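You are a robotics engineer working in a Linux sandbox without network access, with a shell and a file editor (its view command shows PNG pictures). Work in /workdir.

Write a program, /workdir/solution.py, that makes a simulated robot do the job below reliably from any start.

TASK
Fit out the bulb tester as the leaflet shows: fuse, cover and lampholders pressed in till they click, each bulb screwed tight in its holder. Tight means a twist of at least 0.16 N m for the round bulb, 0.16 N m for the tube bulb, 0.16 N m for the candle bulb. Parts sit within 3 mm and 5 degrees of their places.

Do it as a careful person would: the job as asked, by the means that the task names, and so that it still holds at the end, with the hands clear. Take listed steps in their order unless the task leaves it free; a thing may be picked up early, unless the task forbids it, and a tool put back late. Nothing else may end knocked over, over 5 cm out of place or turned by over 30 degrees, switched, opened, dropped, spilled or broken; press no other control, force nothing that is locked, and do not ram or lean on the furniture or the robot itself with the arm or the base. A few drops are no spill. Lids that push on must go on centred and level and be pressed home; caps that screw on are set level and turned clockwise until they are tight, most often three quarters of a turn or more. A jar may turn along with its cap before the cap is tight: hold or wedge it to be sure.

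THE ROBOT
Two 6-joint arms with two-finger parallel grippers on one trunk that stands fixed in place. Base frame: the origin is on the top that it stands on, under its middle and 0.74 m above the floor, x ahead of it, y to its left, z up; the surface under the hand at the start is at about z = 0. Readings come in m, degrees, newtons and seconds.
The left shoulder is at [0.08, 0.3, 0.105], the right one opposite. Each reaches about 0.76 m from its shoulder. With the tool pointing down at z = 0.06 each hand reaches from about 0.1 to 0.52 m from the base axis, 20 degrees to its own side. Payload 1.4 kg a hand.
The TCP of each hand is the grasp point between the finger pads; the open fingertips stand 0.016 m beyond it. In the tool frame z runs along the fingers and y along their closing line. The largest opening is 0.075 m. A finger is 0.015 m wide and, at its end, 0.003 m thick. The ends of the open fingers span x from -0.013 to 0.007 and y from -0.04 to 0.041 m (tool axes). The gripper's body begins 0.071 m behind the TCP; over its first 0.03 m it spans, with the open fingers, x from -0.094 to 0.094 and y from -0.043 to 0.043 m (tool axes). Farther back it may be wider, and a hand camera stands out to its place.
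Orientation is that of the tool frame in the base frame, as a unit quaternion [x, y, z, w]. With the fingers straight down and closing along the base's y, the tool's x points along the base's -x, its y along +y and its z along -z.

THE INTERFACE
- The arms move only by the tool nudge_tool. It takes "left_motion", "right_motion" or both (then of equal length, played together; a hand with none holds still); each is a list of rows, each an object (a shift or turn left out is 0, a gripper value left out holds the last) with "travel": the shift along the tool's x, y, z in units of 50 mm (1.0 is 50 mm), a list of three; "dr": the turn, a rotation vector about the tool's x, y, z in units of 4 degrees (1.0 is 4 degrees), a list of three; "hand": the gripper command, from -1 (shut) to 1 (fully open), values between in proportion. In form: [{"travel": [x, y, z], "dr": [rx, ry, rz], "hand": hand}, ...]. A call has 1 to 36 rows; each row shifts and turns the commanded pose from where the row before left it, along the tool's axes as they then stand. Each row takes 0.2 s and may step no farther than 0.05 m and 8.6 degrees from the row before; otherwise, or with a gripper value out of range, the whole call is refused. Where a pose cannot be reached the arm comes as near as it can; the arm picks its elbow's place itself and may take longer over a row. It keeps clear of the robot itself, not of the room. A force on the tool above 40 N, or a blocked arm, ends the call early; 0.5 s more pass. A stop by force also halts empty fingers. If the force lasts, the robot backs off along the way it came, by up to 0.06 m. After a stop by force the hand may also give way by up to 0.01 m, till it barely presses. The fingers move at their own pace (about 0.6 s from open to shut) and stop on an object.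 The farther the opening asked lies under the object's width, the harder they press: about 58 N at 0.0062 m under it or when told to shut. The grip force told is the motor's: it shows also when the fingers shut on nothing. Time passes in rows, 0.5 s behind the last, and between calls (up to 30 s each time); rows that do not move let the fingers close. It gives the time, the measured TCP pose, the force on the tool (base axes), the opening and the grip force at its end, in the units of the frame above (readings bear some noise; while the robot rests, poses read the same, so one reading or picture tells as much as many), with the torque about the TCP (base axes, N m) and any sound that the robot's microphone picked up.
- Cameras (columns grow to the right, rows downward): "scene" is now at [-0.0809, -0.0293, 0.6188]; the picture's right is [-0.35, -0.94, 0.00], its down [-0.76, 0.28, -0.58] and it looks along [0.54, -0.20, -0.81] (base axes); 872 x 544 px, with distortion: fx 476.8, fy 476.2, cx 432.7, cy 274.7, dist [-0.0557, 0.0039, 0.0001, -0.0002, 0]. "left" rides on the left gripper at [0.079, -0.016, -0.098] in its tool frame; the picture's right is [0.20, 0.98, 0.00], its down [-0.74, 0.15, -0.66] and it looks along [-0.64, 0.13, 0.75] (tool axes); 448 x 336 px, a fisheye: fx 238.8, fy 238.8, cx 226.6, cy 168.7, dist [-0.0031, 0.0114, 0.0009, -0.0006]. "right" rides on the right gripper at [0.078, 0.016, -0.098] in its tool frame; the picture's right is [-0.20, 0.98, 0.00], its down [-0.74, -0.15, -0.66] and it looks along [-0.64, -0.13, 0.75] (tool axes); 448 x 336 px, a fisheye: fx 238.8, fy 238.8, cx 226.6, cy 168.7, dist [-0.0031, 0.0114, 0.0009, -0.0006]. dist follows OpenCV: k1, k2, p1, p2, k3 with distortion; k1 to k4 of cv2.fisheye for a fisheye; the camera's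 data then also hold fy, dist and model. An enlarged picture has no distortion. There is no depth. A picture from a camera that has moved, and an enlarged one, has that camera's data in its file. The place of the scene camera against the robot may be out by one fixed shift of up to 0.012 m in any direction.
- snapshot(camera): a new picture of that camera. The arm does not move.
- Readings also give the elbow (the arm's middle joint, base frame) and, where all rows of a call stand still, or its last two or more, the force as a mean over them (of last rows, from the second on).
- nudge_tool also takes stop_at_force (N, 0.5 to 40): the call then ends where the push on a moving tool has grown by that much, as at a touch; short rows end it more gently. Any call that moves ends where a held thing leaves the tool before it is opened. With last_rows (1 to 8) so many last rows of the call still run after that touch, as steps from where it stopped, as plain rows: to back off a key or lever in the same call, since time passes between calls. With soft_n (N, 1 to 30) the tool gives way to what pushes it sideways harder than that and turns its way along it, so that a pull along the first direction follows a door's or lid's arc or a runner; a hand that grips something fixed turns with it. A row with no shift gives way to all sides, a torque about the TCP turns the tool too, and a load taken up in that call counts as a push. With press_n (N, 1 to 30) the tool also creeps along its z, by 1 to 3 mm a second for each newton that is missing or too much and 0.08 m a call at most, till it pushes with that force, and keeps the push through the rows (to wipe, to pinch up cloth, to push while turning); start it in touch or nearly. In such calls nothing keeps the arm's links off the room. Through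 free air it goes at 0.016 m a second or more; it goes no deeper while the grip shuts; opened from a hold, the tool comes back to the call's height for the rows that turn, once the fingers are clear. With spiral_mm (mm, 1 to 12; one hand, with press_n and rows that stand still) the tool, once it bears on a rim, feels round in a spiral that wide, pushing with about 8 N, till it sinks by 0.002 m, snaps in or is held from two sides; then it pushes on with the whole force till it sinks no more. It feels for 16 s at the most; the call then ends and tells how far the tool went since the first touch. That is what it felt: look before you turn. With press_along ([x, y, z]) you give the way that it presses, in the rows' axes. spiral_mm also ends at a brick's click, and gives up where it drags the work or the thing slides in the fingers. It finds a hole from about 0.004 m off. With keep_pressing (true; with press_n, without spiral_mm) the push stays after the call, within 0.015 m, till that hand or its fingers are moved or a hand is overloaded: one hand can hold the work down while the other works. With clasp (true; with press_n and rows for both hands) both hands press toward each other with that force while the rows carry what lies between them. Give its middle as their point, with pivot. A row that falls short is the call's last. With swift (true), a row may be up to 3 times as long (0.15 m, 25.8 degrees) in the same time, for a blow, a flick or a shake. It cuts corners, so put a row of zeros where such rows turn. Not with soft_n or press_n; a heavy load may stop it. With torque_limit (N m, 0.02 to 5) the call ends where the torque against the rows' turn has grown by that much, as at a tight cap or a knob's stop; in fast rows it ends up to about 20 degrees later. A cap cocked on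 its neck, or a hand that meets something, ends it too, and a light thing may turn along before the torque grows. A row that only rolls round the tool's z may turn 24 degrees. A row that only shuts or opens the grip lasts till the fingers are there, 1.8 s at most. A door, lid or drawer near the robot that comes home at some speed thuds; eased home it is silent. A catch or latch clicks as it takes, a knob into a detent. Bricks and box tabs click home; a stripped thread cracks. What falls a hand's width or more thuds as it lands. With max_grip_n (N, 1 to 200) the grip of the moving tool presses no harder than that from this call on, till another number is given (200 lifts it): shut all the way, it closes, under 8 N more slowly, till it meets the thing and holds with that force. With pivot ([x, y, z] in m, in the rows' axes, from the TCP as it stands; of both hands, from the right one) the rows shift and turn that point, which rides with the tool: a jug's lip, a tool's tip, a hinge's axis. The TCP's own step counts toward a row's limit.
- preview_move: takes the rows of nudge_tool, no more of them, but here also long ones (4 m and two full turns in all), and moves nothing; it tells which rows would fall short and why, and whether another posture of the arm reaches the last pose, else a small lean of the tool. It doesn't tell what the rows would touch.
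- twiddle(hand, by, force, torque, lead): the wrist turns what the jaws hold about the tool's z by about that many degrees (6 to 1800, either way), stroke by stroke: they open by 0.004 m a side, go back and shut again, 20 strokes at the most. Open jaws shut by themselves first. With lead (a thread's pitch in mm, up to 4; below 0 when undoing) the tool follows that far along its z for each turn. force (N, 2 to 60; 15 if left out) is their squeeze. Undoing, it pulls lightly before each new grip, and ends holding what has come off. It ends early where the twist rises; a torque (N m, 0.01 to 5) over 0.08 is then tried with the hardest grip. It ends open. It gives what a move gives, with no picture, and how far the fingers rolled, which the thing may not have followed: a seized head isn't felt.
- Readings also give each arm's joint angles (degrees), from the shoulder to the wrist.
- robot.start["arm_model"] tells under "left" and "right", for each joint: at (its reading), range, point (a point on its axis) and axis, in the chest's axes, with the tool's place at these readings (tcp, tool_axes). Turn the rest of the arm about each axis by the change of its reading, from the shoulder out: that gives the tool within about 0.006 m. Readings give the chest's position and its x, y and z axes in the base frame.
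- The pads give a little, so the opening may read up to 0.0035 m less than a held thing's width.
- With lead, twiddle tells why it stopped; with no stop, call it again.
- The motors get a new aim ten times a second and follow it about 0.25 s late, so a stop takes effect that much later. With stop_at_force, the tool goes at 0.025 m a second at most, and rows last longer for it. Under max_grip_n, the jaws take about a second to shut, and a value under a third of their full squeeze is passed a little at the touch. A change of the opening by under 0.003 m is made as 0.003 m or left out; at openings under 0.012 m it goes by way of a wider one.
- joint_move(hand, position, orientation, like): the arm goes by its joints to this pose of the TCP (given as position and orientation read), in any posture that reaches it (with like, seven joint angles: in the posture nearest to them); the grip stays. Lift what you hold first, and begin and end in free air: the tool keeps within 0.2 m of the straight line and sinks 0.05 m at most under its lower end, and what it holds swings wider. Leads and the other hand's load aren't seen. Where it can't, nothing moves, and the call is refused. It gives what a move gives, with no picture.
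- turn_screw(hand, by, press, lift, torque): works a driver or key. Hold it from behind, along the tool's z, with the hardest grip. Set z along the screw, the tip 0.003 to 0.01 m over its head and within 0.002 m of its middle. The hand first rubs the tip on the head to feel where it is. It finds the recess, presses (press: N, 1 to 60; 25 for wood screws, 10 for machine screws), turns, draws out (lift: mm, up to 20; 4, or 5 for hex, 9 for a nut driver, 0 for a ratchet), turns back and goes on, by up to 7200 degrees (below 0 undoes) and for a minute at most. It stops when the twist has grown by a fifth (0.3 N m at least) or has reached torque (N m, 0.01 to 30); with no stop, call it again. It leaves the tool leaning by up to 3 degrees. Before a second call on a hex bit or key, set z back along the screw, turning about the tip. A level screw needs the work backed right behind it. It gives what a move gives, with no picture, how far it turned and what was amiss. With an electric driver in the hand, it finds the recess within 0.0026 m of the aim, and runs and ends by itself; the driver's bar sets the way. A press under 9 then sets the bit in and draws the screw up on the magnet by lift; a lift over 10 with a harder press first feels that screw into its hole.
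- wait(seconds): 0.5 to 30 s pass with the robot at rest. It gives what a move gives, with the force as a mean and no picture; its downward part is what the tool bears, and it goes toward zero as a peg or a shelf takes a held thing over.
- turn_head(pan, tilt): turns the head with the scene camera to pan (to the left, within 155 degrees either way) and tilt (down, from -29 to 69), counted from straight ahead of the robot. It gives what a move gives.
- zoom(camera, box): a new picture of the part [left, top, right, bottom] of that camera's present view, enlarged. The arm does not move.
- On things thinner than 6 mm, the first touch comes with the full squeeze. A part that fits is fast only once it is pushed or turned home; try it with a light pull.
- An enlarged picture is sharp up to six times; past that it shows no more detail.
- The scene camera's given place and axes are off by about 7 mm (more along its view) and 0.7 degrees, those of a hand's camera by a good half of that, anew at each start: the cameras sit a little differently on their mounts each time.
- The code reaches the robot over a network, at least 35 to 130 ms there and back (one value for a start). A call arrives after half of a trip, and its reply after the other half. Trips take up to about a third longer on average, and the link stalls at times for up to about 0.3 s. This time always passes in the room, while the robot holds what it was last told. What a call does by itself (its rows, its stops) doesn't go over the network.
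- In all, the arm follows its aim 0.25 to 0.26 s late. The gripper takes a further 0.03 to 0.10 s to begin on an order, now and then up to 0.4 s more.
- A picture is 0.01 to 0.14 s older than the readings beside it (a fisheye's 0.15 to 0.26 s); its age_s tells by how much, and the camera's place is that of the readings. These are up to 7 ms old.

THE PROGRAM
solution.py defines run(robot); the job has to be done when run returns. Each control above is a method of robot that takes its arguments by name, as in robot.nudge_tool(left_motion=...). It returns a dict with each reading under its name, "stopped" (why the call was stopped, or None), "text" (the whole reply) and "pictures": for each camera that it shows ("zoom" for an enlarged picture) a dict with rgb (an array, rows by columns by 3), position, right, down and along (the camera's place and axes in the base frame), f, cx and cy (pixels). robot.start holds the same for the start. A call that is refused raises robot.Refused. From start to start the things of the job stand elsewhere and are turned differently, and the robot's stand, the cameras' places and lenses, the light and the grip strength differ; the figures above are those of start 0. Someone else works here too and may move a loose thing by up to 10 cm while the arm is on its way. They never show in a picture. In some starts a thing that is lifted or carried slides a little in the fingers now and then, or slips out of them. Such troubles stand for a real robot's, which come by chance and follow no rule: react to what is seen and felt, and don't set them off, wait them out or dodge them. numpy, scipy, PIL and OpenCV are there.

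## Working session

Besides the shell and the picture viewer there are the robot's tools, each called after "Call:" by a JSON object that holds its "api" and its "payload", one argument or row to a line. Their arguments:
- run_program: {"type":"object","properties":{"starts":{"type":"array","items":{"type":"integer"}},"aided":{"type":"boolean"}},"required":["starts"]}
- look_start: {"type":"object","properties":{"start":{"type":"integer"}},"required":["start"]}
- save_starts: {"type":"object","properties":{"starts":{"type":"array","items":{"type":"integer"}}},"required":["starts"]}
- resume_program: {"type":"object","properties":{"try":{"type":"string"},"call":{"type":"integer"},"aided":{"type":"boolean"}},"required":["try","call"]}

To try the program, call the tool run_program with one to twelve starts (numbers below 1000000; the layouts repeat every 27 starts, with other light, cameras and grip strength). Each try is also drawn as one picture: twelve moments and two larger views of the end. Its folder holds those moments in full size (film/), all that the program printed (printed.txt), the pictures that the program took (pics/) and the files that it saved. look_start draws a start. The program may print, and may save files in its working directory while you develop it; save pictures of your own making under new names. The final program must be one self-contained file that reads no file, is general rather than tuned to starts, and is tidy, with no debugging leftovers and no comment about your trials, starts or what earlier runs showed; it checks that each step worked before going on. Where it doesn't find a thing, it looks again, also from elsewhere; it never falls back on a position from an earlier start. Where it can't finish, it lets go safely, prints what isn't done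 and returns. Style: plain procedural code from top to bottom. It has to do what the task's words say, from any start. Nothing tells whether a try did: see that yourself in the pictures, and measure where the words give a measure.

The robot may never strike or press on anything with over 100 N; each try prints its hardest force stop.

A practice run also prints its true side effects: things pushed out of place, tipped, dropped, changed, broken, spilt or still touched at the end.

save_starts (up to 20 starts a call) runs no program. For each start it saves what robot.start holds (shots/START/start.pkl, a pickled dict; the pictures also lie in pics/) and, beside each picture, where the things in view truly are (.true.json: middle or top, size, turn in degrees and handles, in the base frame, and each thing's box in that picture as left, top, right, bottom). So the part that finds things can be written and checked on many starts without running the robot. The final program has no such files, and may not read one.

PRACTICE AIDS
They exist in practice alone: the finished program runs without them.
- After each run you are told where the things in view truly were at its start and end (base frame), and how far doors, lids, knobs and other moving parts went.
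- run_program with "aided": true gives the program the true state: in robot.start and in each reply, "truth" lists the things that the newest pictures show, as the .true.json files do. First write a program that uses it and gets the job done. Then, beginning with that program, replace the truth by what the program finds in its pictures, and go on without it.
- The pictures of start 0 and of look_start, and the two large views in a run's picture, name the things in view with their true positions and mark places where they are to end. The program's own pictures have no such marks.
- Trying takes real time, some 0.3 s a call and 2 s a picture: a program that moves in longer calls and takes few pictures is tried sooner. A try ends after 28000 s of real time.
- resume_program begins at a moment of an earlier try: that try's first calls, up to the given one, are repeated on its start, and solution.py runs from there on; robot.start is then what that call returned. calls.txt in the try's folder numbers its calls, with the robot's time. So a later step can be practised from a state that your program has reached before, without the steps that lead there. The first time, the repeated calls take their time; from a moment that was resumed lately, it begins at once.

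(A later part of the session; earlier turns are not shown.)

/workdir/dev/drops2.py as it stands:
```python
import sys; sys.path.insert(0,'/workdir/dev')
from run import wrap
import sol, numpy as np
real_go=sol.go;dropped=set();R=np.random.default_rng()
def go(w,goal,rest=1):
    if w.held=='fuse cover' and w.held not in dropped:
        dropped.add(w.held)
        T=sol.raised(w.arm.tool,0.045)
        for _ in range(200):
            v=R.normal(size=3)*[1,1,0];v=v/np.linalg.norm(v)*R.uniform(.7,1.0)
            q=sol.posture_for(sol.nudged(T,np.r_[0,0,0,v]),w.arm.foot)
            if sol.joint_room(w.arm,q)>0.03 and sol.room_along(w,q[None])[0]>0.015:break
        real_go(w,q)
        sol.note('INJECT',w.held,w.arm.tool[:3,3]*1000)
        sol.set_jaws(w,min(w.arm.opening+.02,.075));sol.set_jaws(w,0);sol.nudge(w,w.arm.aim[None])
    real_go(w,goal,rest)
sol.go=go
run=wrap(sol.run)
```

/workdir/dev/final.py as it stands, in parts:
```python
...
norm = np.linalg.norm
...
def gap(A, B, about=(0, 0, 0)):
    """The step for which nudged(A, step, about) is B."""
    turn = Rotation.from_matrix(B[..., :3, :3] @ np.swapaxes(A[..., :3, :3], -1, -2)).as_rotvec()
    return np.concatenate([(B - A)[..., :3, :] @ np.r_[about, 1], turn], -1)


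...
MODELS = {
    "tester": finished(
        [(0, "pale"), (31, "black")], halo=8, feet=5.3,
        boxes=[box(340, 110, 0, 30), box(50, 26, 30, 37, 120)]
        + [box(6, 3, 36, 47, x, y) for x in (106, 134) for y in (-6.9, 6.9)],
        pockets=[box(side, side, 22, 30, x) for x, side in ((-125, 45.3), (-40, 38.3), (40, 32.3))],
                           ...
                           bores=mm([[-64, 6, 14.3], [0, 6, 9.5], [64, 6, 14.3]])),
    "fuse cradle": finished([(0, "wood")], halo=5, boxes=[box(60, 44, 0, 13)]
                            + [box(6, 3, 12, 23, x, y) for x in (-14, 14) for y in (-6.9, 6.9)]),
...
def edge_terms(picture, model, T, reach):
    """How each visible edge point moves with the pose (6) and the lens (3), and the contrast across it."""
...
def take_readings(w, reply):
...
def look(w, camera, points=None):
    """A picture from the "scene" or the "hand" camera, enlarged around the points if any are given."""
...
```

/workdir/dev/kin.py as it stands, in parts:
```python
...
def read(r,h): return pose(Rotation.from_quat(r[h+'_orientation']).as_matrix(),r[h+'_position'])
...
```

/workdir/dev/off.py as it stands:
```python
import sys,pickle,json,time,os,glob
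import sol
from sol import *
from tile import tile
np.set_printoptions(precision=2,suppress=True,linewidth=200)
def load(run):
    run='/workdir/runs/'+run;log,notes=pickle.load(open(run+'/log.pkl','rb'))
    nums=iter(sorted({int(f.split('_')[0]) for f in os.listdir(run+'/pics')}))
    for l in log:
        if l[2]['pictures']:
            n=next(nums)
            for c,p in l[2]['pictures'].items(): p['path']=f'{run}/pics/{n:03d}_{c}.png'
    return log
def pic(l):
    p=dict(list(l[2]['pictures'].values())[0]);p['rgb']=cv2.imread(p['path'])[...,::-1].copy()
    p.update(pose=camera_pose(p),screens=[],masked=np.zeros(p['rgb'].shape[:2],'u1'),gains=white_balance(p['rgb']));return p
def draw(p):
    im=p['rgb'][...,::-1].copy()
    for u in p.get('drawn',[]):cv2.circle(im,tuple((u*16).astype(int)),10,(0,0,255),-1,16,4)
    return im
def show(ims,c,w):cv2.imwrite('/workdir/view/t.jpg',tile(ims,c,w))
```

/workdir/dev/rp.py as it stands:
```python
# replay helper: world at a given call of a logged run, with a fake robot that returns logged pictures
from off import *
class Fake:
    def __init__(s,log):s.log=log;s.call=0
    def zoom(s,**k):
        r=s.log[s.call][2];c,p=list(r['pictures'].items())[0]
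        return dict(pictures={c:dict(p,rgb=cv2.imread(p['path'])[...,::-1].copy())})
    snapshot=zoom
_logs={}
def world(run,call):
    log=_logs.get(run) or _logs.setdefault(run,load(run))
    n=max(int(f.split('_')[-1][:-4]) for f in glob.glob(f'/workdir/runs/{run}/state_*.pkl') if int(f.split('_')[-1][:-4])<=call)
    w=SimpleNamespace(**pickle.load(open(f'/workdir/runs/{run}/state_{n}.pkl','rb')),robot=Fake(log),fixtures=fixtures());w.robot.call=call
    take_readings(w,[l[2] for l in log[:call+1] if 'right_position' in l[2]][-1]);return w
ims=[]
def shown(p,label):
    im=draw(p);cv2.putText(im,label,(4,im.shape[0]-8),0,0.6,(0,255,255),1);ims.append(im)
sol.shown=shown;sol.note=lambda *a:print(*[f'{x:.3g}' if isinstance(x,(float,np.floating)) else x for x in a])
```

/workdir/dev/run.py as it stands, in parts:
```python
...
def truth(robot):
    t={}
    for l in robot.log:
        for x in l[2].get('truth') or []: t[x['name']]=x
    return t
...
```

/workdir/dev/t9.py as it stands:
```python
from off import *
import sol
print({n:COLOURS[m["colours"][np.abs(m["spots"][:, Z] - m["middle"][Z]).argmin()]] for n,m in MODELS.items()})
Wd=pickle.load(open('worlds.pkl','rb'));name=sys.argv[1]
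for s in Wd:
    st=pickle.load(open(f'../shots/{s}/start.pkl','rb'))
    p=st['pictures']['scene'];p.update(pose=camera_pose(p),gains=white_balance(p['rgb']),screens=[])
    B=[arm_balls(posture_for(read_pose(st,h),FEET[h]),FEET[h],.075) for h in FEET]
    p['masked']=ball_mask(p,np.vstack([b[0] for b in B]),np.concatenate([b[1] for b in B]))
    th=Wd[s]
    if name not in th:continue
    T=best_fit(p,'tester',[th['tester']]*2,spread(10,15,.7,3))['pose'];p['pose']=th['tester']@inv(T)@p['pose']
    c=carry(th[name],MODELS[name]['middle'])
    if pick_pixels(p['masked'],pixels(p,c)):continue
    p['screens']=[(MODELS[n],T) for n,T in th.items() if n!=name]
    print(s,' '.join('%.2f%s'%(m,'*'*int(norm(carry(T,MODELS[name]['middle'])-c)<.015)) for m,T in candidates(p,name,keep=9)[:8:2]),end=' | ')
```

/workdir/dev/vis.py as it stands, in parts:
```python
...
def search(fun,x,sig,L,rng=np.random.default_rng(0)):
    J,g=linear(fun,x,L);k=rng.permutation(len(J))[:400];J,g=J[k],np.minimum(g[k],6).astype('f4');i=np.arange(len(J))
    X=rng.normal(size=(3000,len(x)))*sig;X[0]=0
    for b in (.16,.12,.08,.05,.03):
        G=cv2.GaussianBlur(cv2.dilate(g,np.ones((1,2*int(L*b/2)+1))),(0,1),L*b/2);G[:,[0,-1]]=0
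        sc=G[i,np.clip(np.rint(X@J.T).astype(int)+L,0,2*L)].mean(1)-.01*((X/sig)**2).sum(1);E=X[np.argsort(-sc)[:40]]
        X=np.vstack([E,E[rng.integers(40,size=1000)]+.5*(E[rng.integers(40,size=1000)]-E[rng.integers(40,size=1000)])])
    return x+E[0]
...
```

View /workdir/view/t.jpg

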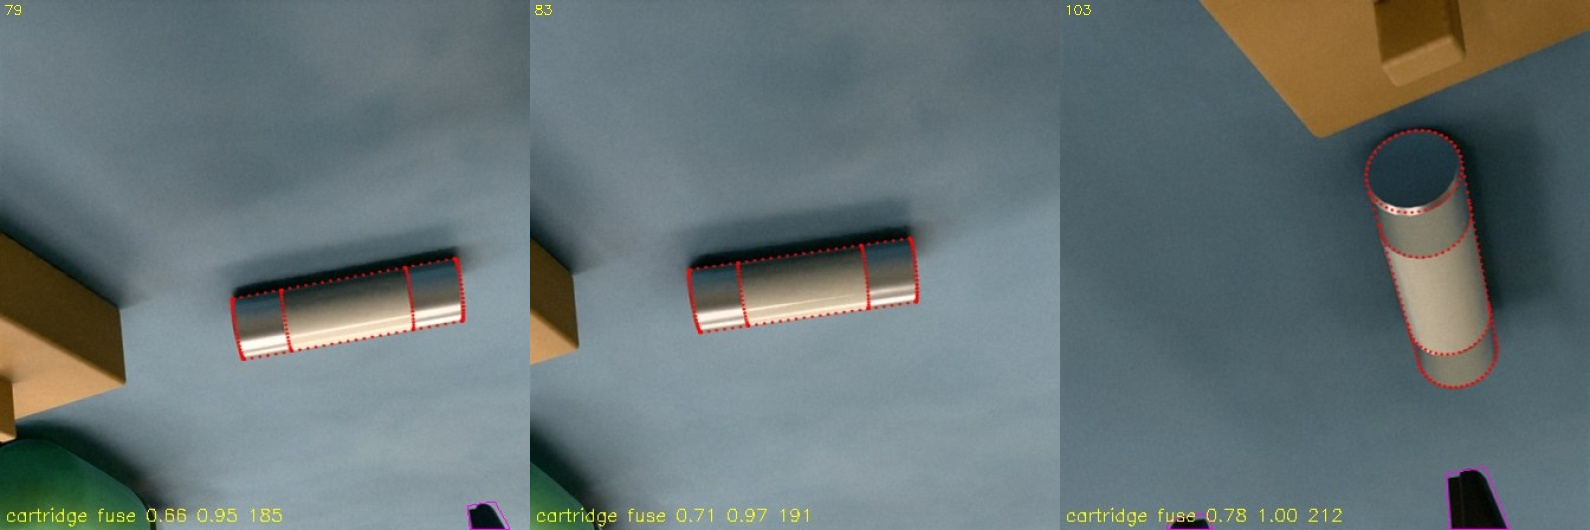

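```bash
cd /workdir/dev
cat > t7.py <<'E'
import re,glob,numpy as np
np.set_printoptions(precision=1,suppress=True,linewidth=200)
arr=lambda s:np.array(s.split(),float)
n=0
for f in sorted(glob.glob('/workdir/runs/0[34][0-9]_*/notes.txt')):
    if int(f.split('/')[3][:3])<33:continue
    q=None;prev='';rg=0;first=set()
    for l in open(f):
        m=re.search(r'travel \[(.*?)\]',l)
        if m:q=arr(m[1]);rg=0
        m=re.search(r'RANGED .*? (-?\d[\d.]*) ',l)
        if m:rg=float(m[1])
        m=re.search(r'\[(\d+) .*hand sees (.*?) \[(.*?)\]',l)
        if m and m[2] not in first:
            first.add(m[2]);e=arr(m[3]);n+=1
            c,s=np.cos(np.radians(q[0])),np.sin(np.radians(q[0]))
            if np.linalg.norm(e[:2])>6.5:print(f.split('/')[3],m[1],m[2][:9],q.round(),'rad/tan',np.array([c*e[0]+s*e[1],-s*e[0]+c*e[1]]),'lift',rg)
print(n)
E
python t7.py | cut -c1-130
```

```text
033_start58 80 cartridge [ 8. 62. 24. 77. 37. 63.] rad/tan [17.7 -1.1] lift 0
034_start82 285 black lam [ 80.  34.  71.  75.  -1. -95.] rad/tan [7.5 2. ] lift 0
034_start85 80 cartridge [ 8. 61. 26. 75. 37. 63.] rad/tan [14.3  4.8] lift -5.54
037_start136 355 tube bulb [-19.  49.  41.  72.   1.   3.] rad/tan [-7.2 -0.4] lift -5.49
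044_start93 617 candle bu [  0.  46.  56.  57.  -6. -14.] rad/tan [ 0.3 -7.5] lift 0
049_start159 462 tube bulb [-7. 61. 28. 59. 35. 60.] rad/tan [-5.7 -3.5] lift 0
049_start328 79 cartridge [ 9. 60. 30. 73. 39. 63.] rad/tan [11.7  2.1] lift -6.91
049_start355 80 cartridge [10. 63. 21. 79. 39. 64.] rad/tan [16.5  4.1] lift -5.54
402
```

```bash
cd /workdir/dev && for r in 033_start58 034_start85 049_start328 049_start355; do grep -m1 "vs truth" ../runs/$r/notes.txt | tr -s ' ' | cut -c1-230; grep -m1 "errors" ../runs/$r/notes.txt | tr -s ' '| cut -c1-230; grep "SETBACK" ../runs/$r/notes.txt | head -2; done; grep travel ../runs/049_start328/notes.txt | sed -n 3,16p | tr -s ' ' | cut -c1-70
```

```text
[18 25s r270] vs truth whila [5 1 0] roubu [7 4 1] blala [4 2 0] tubbu [9 6 0] brola [6 2 0] canbu [8 4 0] carfu [7 7 0] fusco [6 3 0] leale [ 5 6 -2] bulbl [9 5 0] fuscr [ 8 5 -1]
[75 128s r382] errors [ 0.1 0.54 0.46 3.73 1.03 0.76 -0. 0.03 -0.02 0.51 1.13 0.2 ] [ 23.67 0.54 -2.27 6.91 -17.33 16.6 -1.13 -2.25 6.29 0.1 0.21 2.45 0.16 1.85 0.55] 
[91 159s r422] SETBACK fit_part the grip on the cartridge fuse missed
[98 173s r437] SETBACK fit_part the cartridge fuse is not where it was
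[18 25s r288] vs truth whila [-4 -9 0] roubu [-2 -6 1] blala [-5 -8 0] tubbu [-1 -5 0] brola [-3 -8 0] canbu [-2 -6 0] carfu [-2 -4 0] fusco [-3 -7 0] leale [-3 -4 -2] bulbl [-1 -6 0] fuscr [-1 -6 -1]
[75 134s r402] errors [ 0.08 0.23 0.36 3.61 0.95 0.71 -0. 0.04 0.03 0.39 0.65 -0.25] [ 13.94 -8.97 -1.37 1.34 -13.55 12.74 0.26 4.68 -0.23 -1.13 -9.18 8.27 -0.53 0.25 1.21] 
[96 172s r441] SETBACK fit_part the cartridge fuse slipped out of the fingers
[125 231s r546] SETBACK fit_part the grip on the cartridge fuse missed
[18 27s r266] vs truth whila [0 3 0] roubu [2 6 1] blala [ 0 4 -1] tubbu [3 7 1] brola [1 5 0] canbu [2 6 0] carfu [2 7 0] fusco [1 5 0] leale [ 2 6 -1] bulbl [3 6 0] fuscr [3 6 0]
[74 134s r346] errors [ 0.07 0.38 0.61 3.65 0.98 0.78 -0. 0.01 -0.07 0.58 0.41 0.1 ] [ 17.42 2.67 -1.78 1.39 -10.95 11.15 4.49 3.31 3.41 4.02 -1.38 -2.16 2.23 -0.76 0.94] 
[94 169s r381] SETBACK fit_part the grip on the cartridge fuse missed
[173 299s r530] SETBACK fit_part the fuse cover slipped out of the fingers
[18 26s r264] vs truth whila [ 6 -7 1] roubu [ 6 -7 1] blala [ 7 -8 0] tubbu [ 6 -8 0] brola [ 6 -7 0] canbu [ 5 -7 1] carfu [ 5 -8 0] fusco [ 6 -8 0] leale [10 -7 -2] bulbl [ 6 -8 0] fuscr [ 6 -9 -1]
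[75 136s r344] errors [ 0.03 0.32 -0.12 3.92 0.97 0.66 0. 0.04 0.03 0.55 0.76 -0.16] [ 21.81 -7.66 -3.29 3.83 -14.8 3.97 -8.45 -2.44 1.68 -1.29 -3.56 -6.84 3.11 -0.3 2.38] 
[90 164s r373] SETBACK fit_part the grip on the cartridge fuse missed
[97 179s r389] SETBACK fit_part the cartridge fuse is not where it was
[19 74s r270] travel [25.86 22.7 74.11 79.58 -0.73 2.79] miss [-1.39 -
[27 83s r285] travel [ 14.08 -12.91 117.24 51.5 -24.39 42.73] miss [-0
[35 92s r296] travel [-11.43 27.66 96.54 62.07 -53.26 78.24] miss [-0.
[39 97s r303] travel [ 14.46 14.03 82.25 77. -22.63 102.19] miss [-2.7
[43 101s r310] travel [ 46.87 1.75 98.93 64.14 8.52 109.51] miss [ 1.5
[47 105s r315] travel [ 48.5 -43.76 148.57 25.39 5.16 109.95] miss [-1
[51 109s r320] travel [ 0.66 -22.85 150.76 21.76 -60.98 98.39] miss [1
[55 118s r327] travel [ 16.72 -11.5 124.25 36.69 -10.27 -84.92] miss [
[59 122s r332] travel [ 48.76 4.15 93.22 72.51 18.44 -104.95] miss [-1
[63 126s r335] travel [ 52.1 6.18 124.18 35.65 57.72 -99.18] miss [ 0.
[67 130s r339] travel [ 80.42 -23.02 146.68 31.01 55.36 -84.59] miss [
[71 134s r343] travel [ 81.16 26.72 96.54 80.29 52.19 -44.74] miss [ 1
[76 144s r356] travel [ 8.81 60.37 30.43 72.53 38.56 62.87] miss [ 0.6
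[80 150s r365] travel [ 7.77 58.48 30.31 69.13 34.84 54.48] miss [-0.6
```

```bash
cd /workdir/dev && grep -A14 -m1 "errors" ../runs/049_start328/notes.txt | tail -14 | tr -s ' '; grep "^\[\(98\|104\|108\|435\|531\) .*travel" ../runs/049_start328/notes.txt | tr -s ' ' | cut -c1-80; cat > t8.py <<'E'
import re,glob,numpy as np
np.set_printoptions(precision=1,suppress=True,linewidth=200)
arr=lambda s:np.array(s.split(),float);seen={}
for f in sorted(glob.glob('/workdir/runs/0[34][0-9]_*/notes.txt')):
    s=open(f).read();m=re.search(r'errors \[(.*?)\] \[(.*?)\]',s);v=re.search(r'vs truth(.*)',s)
    if not m or not v:continue
    L=int(f.split('/')[3].split('start')[1])%27
    off=np.median([arr(x) for x in re.findall(r'\[(.*?)\]',v[1])],0)
    if L in seen:continue
    seen[L]=1;a,b=arr(m[1]),arr(m[2]);print(L,a[:6],a[9:12],b[:3]-off,np.degrees(b[3:6]/1000))
E
python t8.py | sort -n
```

```text
 [[-0.08 -0.05 0.24 -0.35 11.75 -0.59]
 [ 0.35 -0.28 -0.08 -0.58 -1.15 -2.1 ]
 [-0.25 -0.01 -0.33 1.92 5.68 2.69]
 [-0.31 0.12 0.98 -1.04 -3.15 -0.15]
 [ 0.43 -0.03 -0.04 1.72 -2.12 5.03]
 [ 0.15 -2.08 0.18 -3.73 2.06 -0.83]
 [-0.51 -0.43 1.08 -3.6 0.85 -2.15]
 [-1.01 0.29 0.47 2.24 -0.65 -0.95]
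 [ 0.02 0.05 -0.23 -1.25 0.18 2.38]
 [ 0.37 -0.5 0.49 3.55 0.78 -0.89]
 [-0.43 -0.09 0.61 3.38 0.09 -0.43]
 [-0.29 0.21 0.5 -3.8 10.28 0.77]
 [-0.71 -1.01 -0.18 -2.63 0.53 -0.53]
 [ 0.15 0.09 0.08 0.68 -4.02 -2.19]]
[98 180s r391] travel [ -6.21 48.74 51.79 54.73 -16.35 -31.43] miss [ 0.14 -2.62
[104 191s r409] travel [ 12.15 63.69 32.18 77.64 25.3 -106.02] miss [ 0.3 1.71 -
[108 197s r417] travel [ 11.77 63.32 32.04 76.52 22.02 -108.91] miss [ 0.3 -2.58
[435 813s r1241] travel [-2.88 41.59 62.52 54.1 25.77 47.49] miss [-6.3 -5.79 -5
[531 1016s r1433] travel [-28.35 30.18 87.42 77.18 -16.42 50.51] miss [-5.91 -0.
0 [-0.1  0.5  0.2 -0.8 -2.1 -3.1] [ 0.6  0.5 -0.1] [-2.1  1.   0.7] [-0.1 -1.  -0.8]
1 [-0.   0.8  0.2  1.1 -1.4  5.2] [0.6 0.7 0.1] [ 3.8 -5.5 -0.8] [-0.1 -1.  -0.3]
2 [-0.   0.4  0.8  1.6 -1.1 -5.4] [ 0.6  0.7 -0.3] [10.6  2.6 -0.1] [-0.1 -1.  -0.3]
3 [-0.   0.3  0.4 -2.5 -0.6  3. ] [0.8 1.2 0.1] [-8.6 -0.6  3.1] [-0.  -1.1 -0.4]
4 [0.1 0.5 0.5 3.7 1.  0.8] [0.5 1.1 0.2] [16.7 -3.5 -2.3] [ 0.4 -1.   1. ]
5 [-0.1 -0.1 -0.4  1.6 -0.2 -1.6] [0.7 1.  0. ] [ 6.   5.7 -1.3] [-0.1 -0.5 -0.8]
6 [ 0.1  0.6 -0.1 -0.6  1.2 -1.1] [0.5 1.1 0.1] [-3.2 -0.1 -0.6] [-0.  -1.4  0.7]
7 [-0.   0.2  0.4  1.9 -0.3  1.8] [0.6 0.6 0.2] [ 7.7  2.1 -1.4] [-0.  -0.8 -0.3]
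8 [ 0.   0.5  0.1 -2.1 -0.2  3.7] [ 0.4  0.5 -0.1] [-8.9 -4.   2.2] [-0.2 -0.8  0.2]
9 [0.  0.3 0.1 2.9 3.1 5.7] [ 0.5  1.2 -0.4] [13.4  0.9 -0.3] [ 0.2 -0.7  0.3]
10 [ 0.1 -0.2  0.3 -2.3  2.8  5.1] [0.7 0.8 0. ] [-7.7 -3.   0.9] [ 0.2 -0.6  1.2]
11 [-0.   0.2  0.6 -0.2 -0.1  1.2] [0.6 0.8 0.1] [ 1.5 -0.6  0.4] [-0.  -1.2 -0. ]
12 [-0.   0.4 -0.1  1.1  2.9  2.6] [0.7 1.4 0. ] [ 3.4  7.  -0.9] [ 0.1 -1.3 -0. ]
13 [ 0.   0.7  0.5  0.4 -0.2  2.4] [ 0.6  1.1 -0.1] [ 4.2 -4.3  0.1] [ 0.2 -1.5  0.3]
14 [ 0.   0.1  0.8 -2.  -0.7  1.4] [0.5 0.9 0.3] [-7.6 -5.7  2. ] [-0.1 -1.   0.4]
15 [ 0.1  0.6  0.6  2.3  4.6 -1.5] [0.8 0.4 0.4] [10.4  5.8 -0.5] [-0.2 -1.1  1.3]
17 [-0.1 -0.  -0.3  0.6 -0.6 -1.1] [0.7 0.9 0.2] [ 0.7  4.3 -0.7] [-0.2 -0.6 -0.6]
18 [ 0.1  0.5  0.9  1.5  0.1 -4.4] [0.5 0.4 0.2] [ 9.8  1.5 -0.1] [-0.5 -1.2  0.6]
19 [-0.   0.  -0.3 -2.5 -1.6  0.9] [0.7 1.1 0.2] [-12.3  -5.6   2.7] [-0.5 -0.4 -0. ]
20 [-0.1  0.2  0.6 -0.   1.1 -1.5] [0.7 0.9 0.3] [0.  7.4 1.4] [-0.  -1.  -0.6]
21 [-0.   0.2 -0.1 -2.7 -0.4  2.7] [0.5 0.5 0.4] [-11.5  -2.3   2.2] [-0.1 -0.6 -0.1]
22 [-0.1  0.2 -0.1 -2.6 -1.5  2.7] [0.7 0.8 0.2] [-11.3   1.2   1.6] [-0.2 -0.9 -1.2]
23 [ 0.1  0.3  0.3  2.9 -0.1  1.4] [0.4 0.9 0.1] [14.8 -6.2 -0.9] [-0.3 -1.1  0.7]
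24 [ 0.1 -0.2  0.1 -3.2  0.9  2.2] [ 0.5  0.8 -0.3] [-13.   -3.1   1.2] [ 0.  -0.7  0.9]
25 [ 0.   0.3  0.1 -1.6  0.1 -0.3] [ 0.6  0.8 -0.3] [-6.6 -0.6  3. ] [-0.2 -1.   0.3]
26 [-0.   0.1  0.5  2.2  0.2  2.5] [0.7 0.4 0.1] [ 8.5  1.3 -3.7] [ 0.  -0.8 -0.2]
```

```bash
cd /workdir/dev && sed -e 's/if np.linalg.norm(e\[:2\])>6.5:print(f.split(.\/.)\[3\],m\[1\],/if q[1]>52:print(int(f.split("\/")[3].split("start")[1])%27,/' t7.py > t9.py && python t9.py | tr -s ' ' | sed 's/rad\/tan//; s/\.\([] ]\)/\1/g' | sort -n | uniq | cut -c1-70 | head -60
```

```text
1 tube bulb [-18 55 39 64 -16 -40]  [ 0.5 -2.2] lift 0
3 tube bulb [-11 59 34 56 38 66]  [-0.4 -3.5] lift 0
3 tube bulb [-11 61 30 59 38 66]  [-0.4 -1.9] lift 0
3 tube bulb [-12 63 27 60 36 65]  [-1.2 -4.1] lift 0
4 cartridge [ 8 61 26 75 37 63]  [14.3 4.8] lift -5.54
4 cartridge [ 8 62 24 77 37 63]  [17.7 -1.1] lift 0
4 cartridge [ 9 60 30 73 39 63]  [11.7 2.1] lift -6.91
4 cartridge [10 63 21 79 39 64]  [16.5 4.1] lift -5.54
5 fuse cove [67 54 43 56 14 27]  [ 0.6 -1 ] lift 0
6 tube bulb [-14 57 39 39 29 52]  [-0.3 -2 ] lift 0
10 tube bulb [ 1 54 41 72 -1 39]  [0.7 0.7] lift 0
10 tube bulb [ 1 58 35 76 -1 41]  [1.1 1.6] lift 0
12 cartridge [16 55 42 38 9 12]  [-0.6 0.4] lift 0
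12 cartridge [18 55 41 44 14 21]  [ 0 -2.5] lift 0
12 cartridge [18 56 40 45 16 21]  [-0.2 -4.2] lift 0
12 cartridge [18 56 41 45 14 20]  [ 0.1 -1.4] lift 0
12 cartridge [18 56 41 45 16 22]  [-0.5 -2.6] lift 0
12 cartridge [18 57 39 46 16 21]  [-0.4 -2.3] lift 0
13 round bul [ 21 61 37 80 28 -96]  [ 0.4 -1.1] lift 0
13 round bul [ 21 62 35 81 28 -96]  [ 0.1 -1.8] lift 0
13 tube bulb [-4 55 42 57 12 35]  [-0.6 -2 ] lift 0
15 cartridge [-23 53 47 46 -1 -1]  [1.9 0.7] lift 0
15 cartridge [-23 54 45 46 -0 -2]  [-0.3 -0.7] lift 0
15 cartridge [-24 52 47 45 -2 -1]  [-0.7 2 ] lift 0
15 round bul [ 1 57 40 35 31 55]  [ 2.9 -0.7] lift 0
15 round bul [ 1 59 34 38 34 54]  [ 4.7 -0.9] lift 0
17 candle bu [ 5 58 32 71 33 57]  [ 0 -1.6] lift 0
18 candle bu [ 10 56 51 37 10 -106]  [ 0.9 -2.7] lift 0
19 cartridge [ -5 54 44 42 -22 -41]  [-1.1 -2.1] lift 0
19 cartridge [ -5 55 39 45 -24 -40]  [ 2.3 -2.9] lift 0
19 cartridge [ -5 57 37 46 -22 -40]  [-0.3 -3.6] lift 0
19 tube bulb [ 7 57 35 75 22 62]  [-1.8 -0.4] lift 0
19 tube bulb [-2 56 37 76 -8 52]  [-0.8 -2.7] lift 0
20 cartridge [-23 57 37 82 3 23]  [-1.3 1 ] lift 0
20 cartridge [-23 58 36 82 3 23]  [-0.6 1 ] lift 0
20 round bul [ 9 52 48 52 -6 21]  [0.7 1.1] lift 0
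21 round bul [ 8 55 39 64 7 -22]  [2.3 1.1] lift 0
22 cartridge [-9 55 41 65 16 43]  [-0.5 -0.5] lift 0
24 tube bulb [-7 61 28 59 35 60]  [-5.7 -3.5] lift 0
26 candle bu [-16 55 47 43 8 103]  [ 0.4 -0.1] lift 0
26 candle bu [-17 56 47 43 3 101]  [-0.1 -2 ] lift 0
26 candle bu [-20 57 37 47 -28 -78]  [1 0.3] lift 0
26 cartridge [10 53 44 66 21 51]  [1 0.2] lift 0
26 cartridge [10 53 45 66 23 52]  [0.5 0.8] lift 0
26 cartridge [11 52 45 66 24 52]  [1.2 0.5] lift 0
402
```

```bash
cd /workdir/dev && cat > t10.py <<'E'
from rp import *
run='049_start328';sol.note=lambda *a:None
w0=world(run,74)
for c in(79,83,103,107):
    w=world(run,c);w.things=dict(w0.things);w.arm.trim=np.eye(4);take_readings(w,w.reply)
    p=look(w,'hand',np.zeros((2,3))+[.6,-.3,0]);D=[]
    for n in('fuse cradle','cartridge fuse','tube bulb'):
        p['drawn']=np.zeros((0,2));edge_terms(p,MODELS[n],w.things[n],1);D.append(p['drawn'])
    p['drawn']=np.vstack(D);shown(p,str(c))
    print(c,np.degrees(w.arm.read).round(1),w.reply['right_joint angles'],(gap(w.arm.tool,p['tool'])*1000).round(1))
show(ims,4,400)
E
OMP_NUM_THREADS=1 python t10.py
```

```text
79 [ 8.7 60.1 29.7 68.9 37.6 62.1] [8.7, 60.0, 0.0, 29.8, 68.9, 127.6, 62.1] [-0.2 -0.   0.2  0.7  0.3 -1.8]
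83 [ 7.7 58.1 29.8 65.3 34.1 53.7] [7.7, 58.0, 0.0, 29.9, 65.3, 124.0, 53.8] [-0.2  0.1  0.2  1.9  0.2 -2.3]
103 [ -6.3  48.5  51.2  51.1 -17.4 -32.3] [-6.3, 48.3, 0.0, 51.5, 50.9, 72.6, -32.3] [-0.  -0.2  0.4 -0.9 -1.  -1.7]
107 [  12.    63.2   31.8   73.9   24.2 -106.9] [12.0, 63.1, 0.0, 31.9, 73.9, 114.2, -106.8] [ 0.   0.4  0.3  0.1 -2.8 -1. ]
```

View /workdir/view/t.jpg

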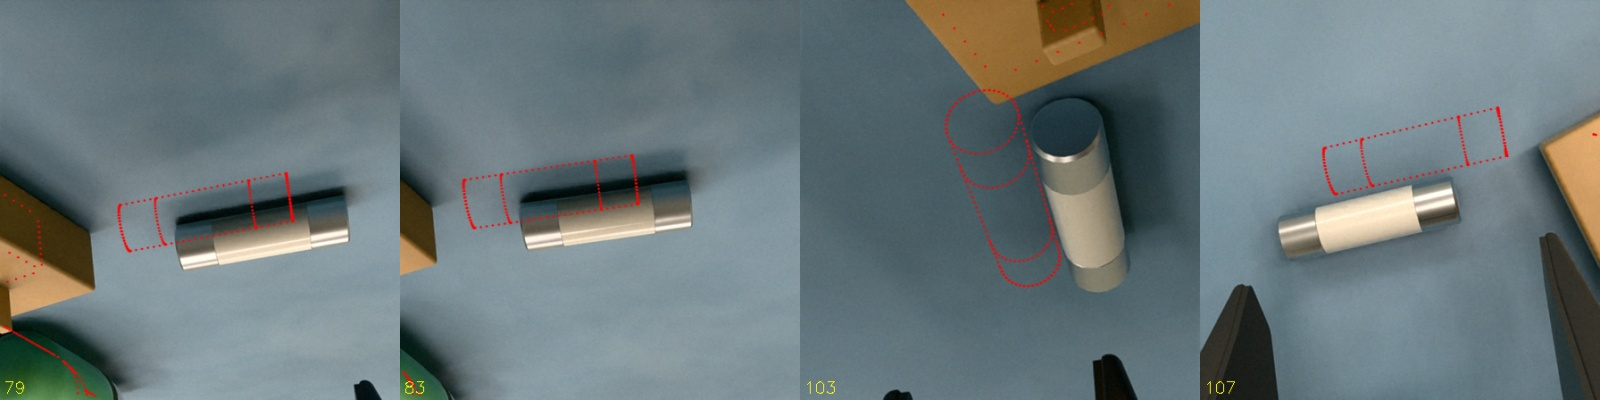

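```bash
cd /workdir; ls dev/versions; wc -l dev/final.py solution.py src/*.py; awk 'length>120' dev/final.py | head; grep -n 'note(\|#D' dev/final.py | head
```

```text
final_031.py
final_035.py
final_036.py
  1946 dev/final.py
  1881 solution.py
   301 src/a_geometry.py
   266 src/b_vision.py
   134 src/c_arm.py
   247 src/d_motion.py
   370 src/e_looking.py
   204 src/f_grips.py
   372 src/g_handling.py
   101 src/h_main.py
  5822 total
```

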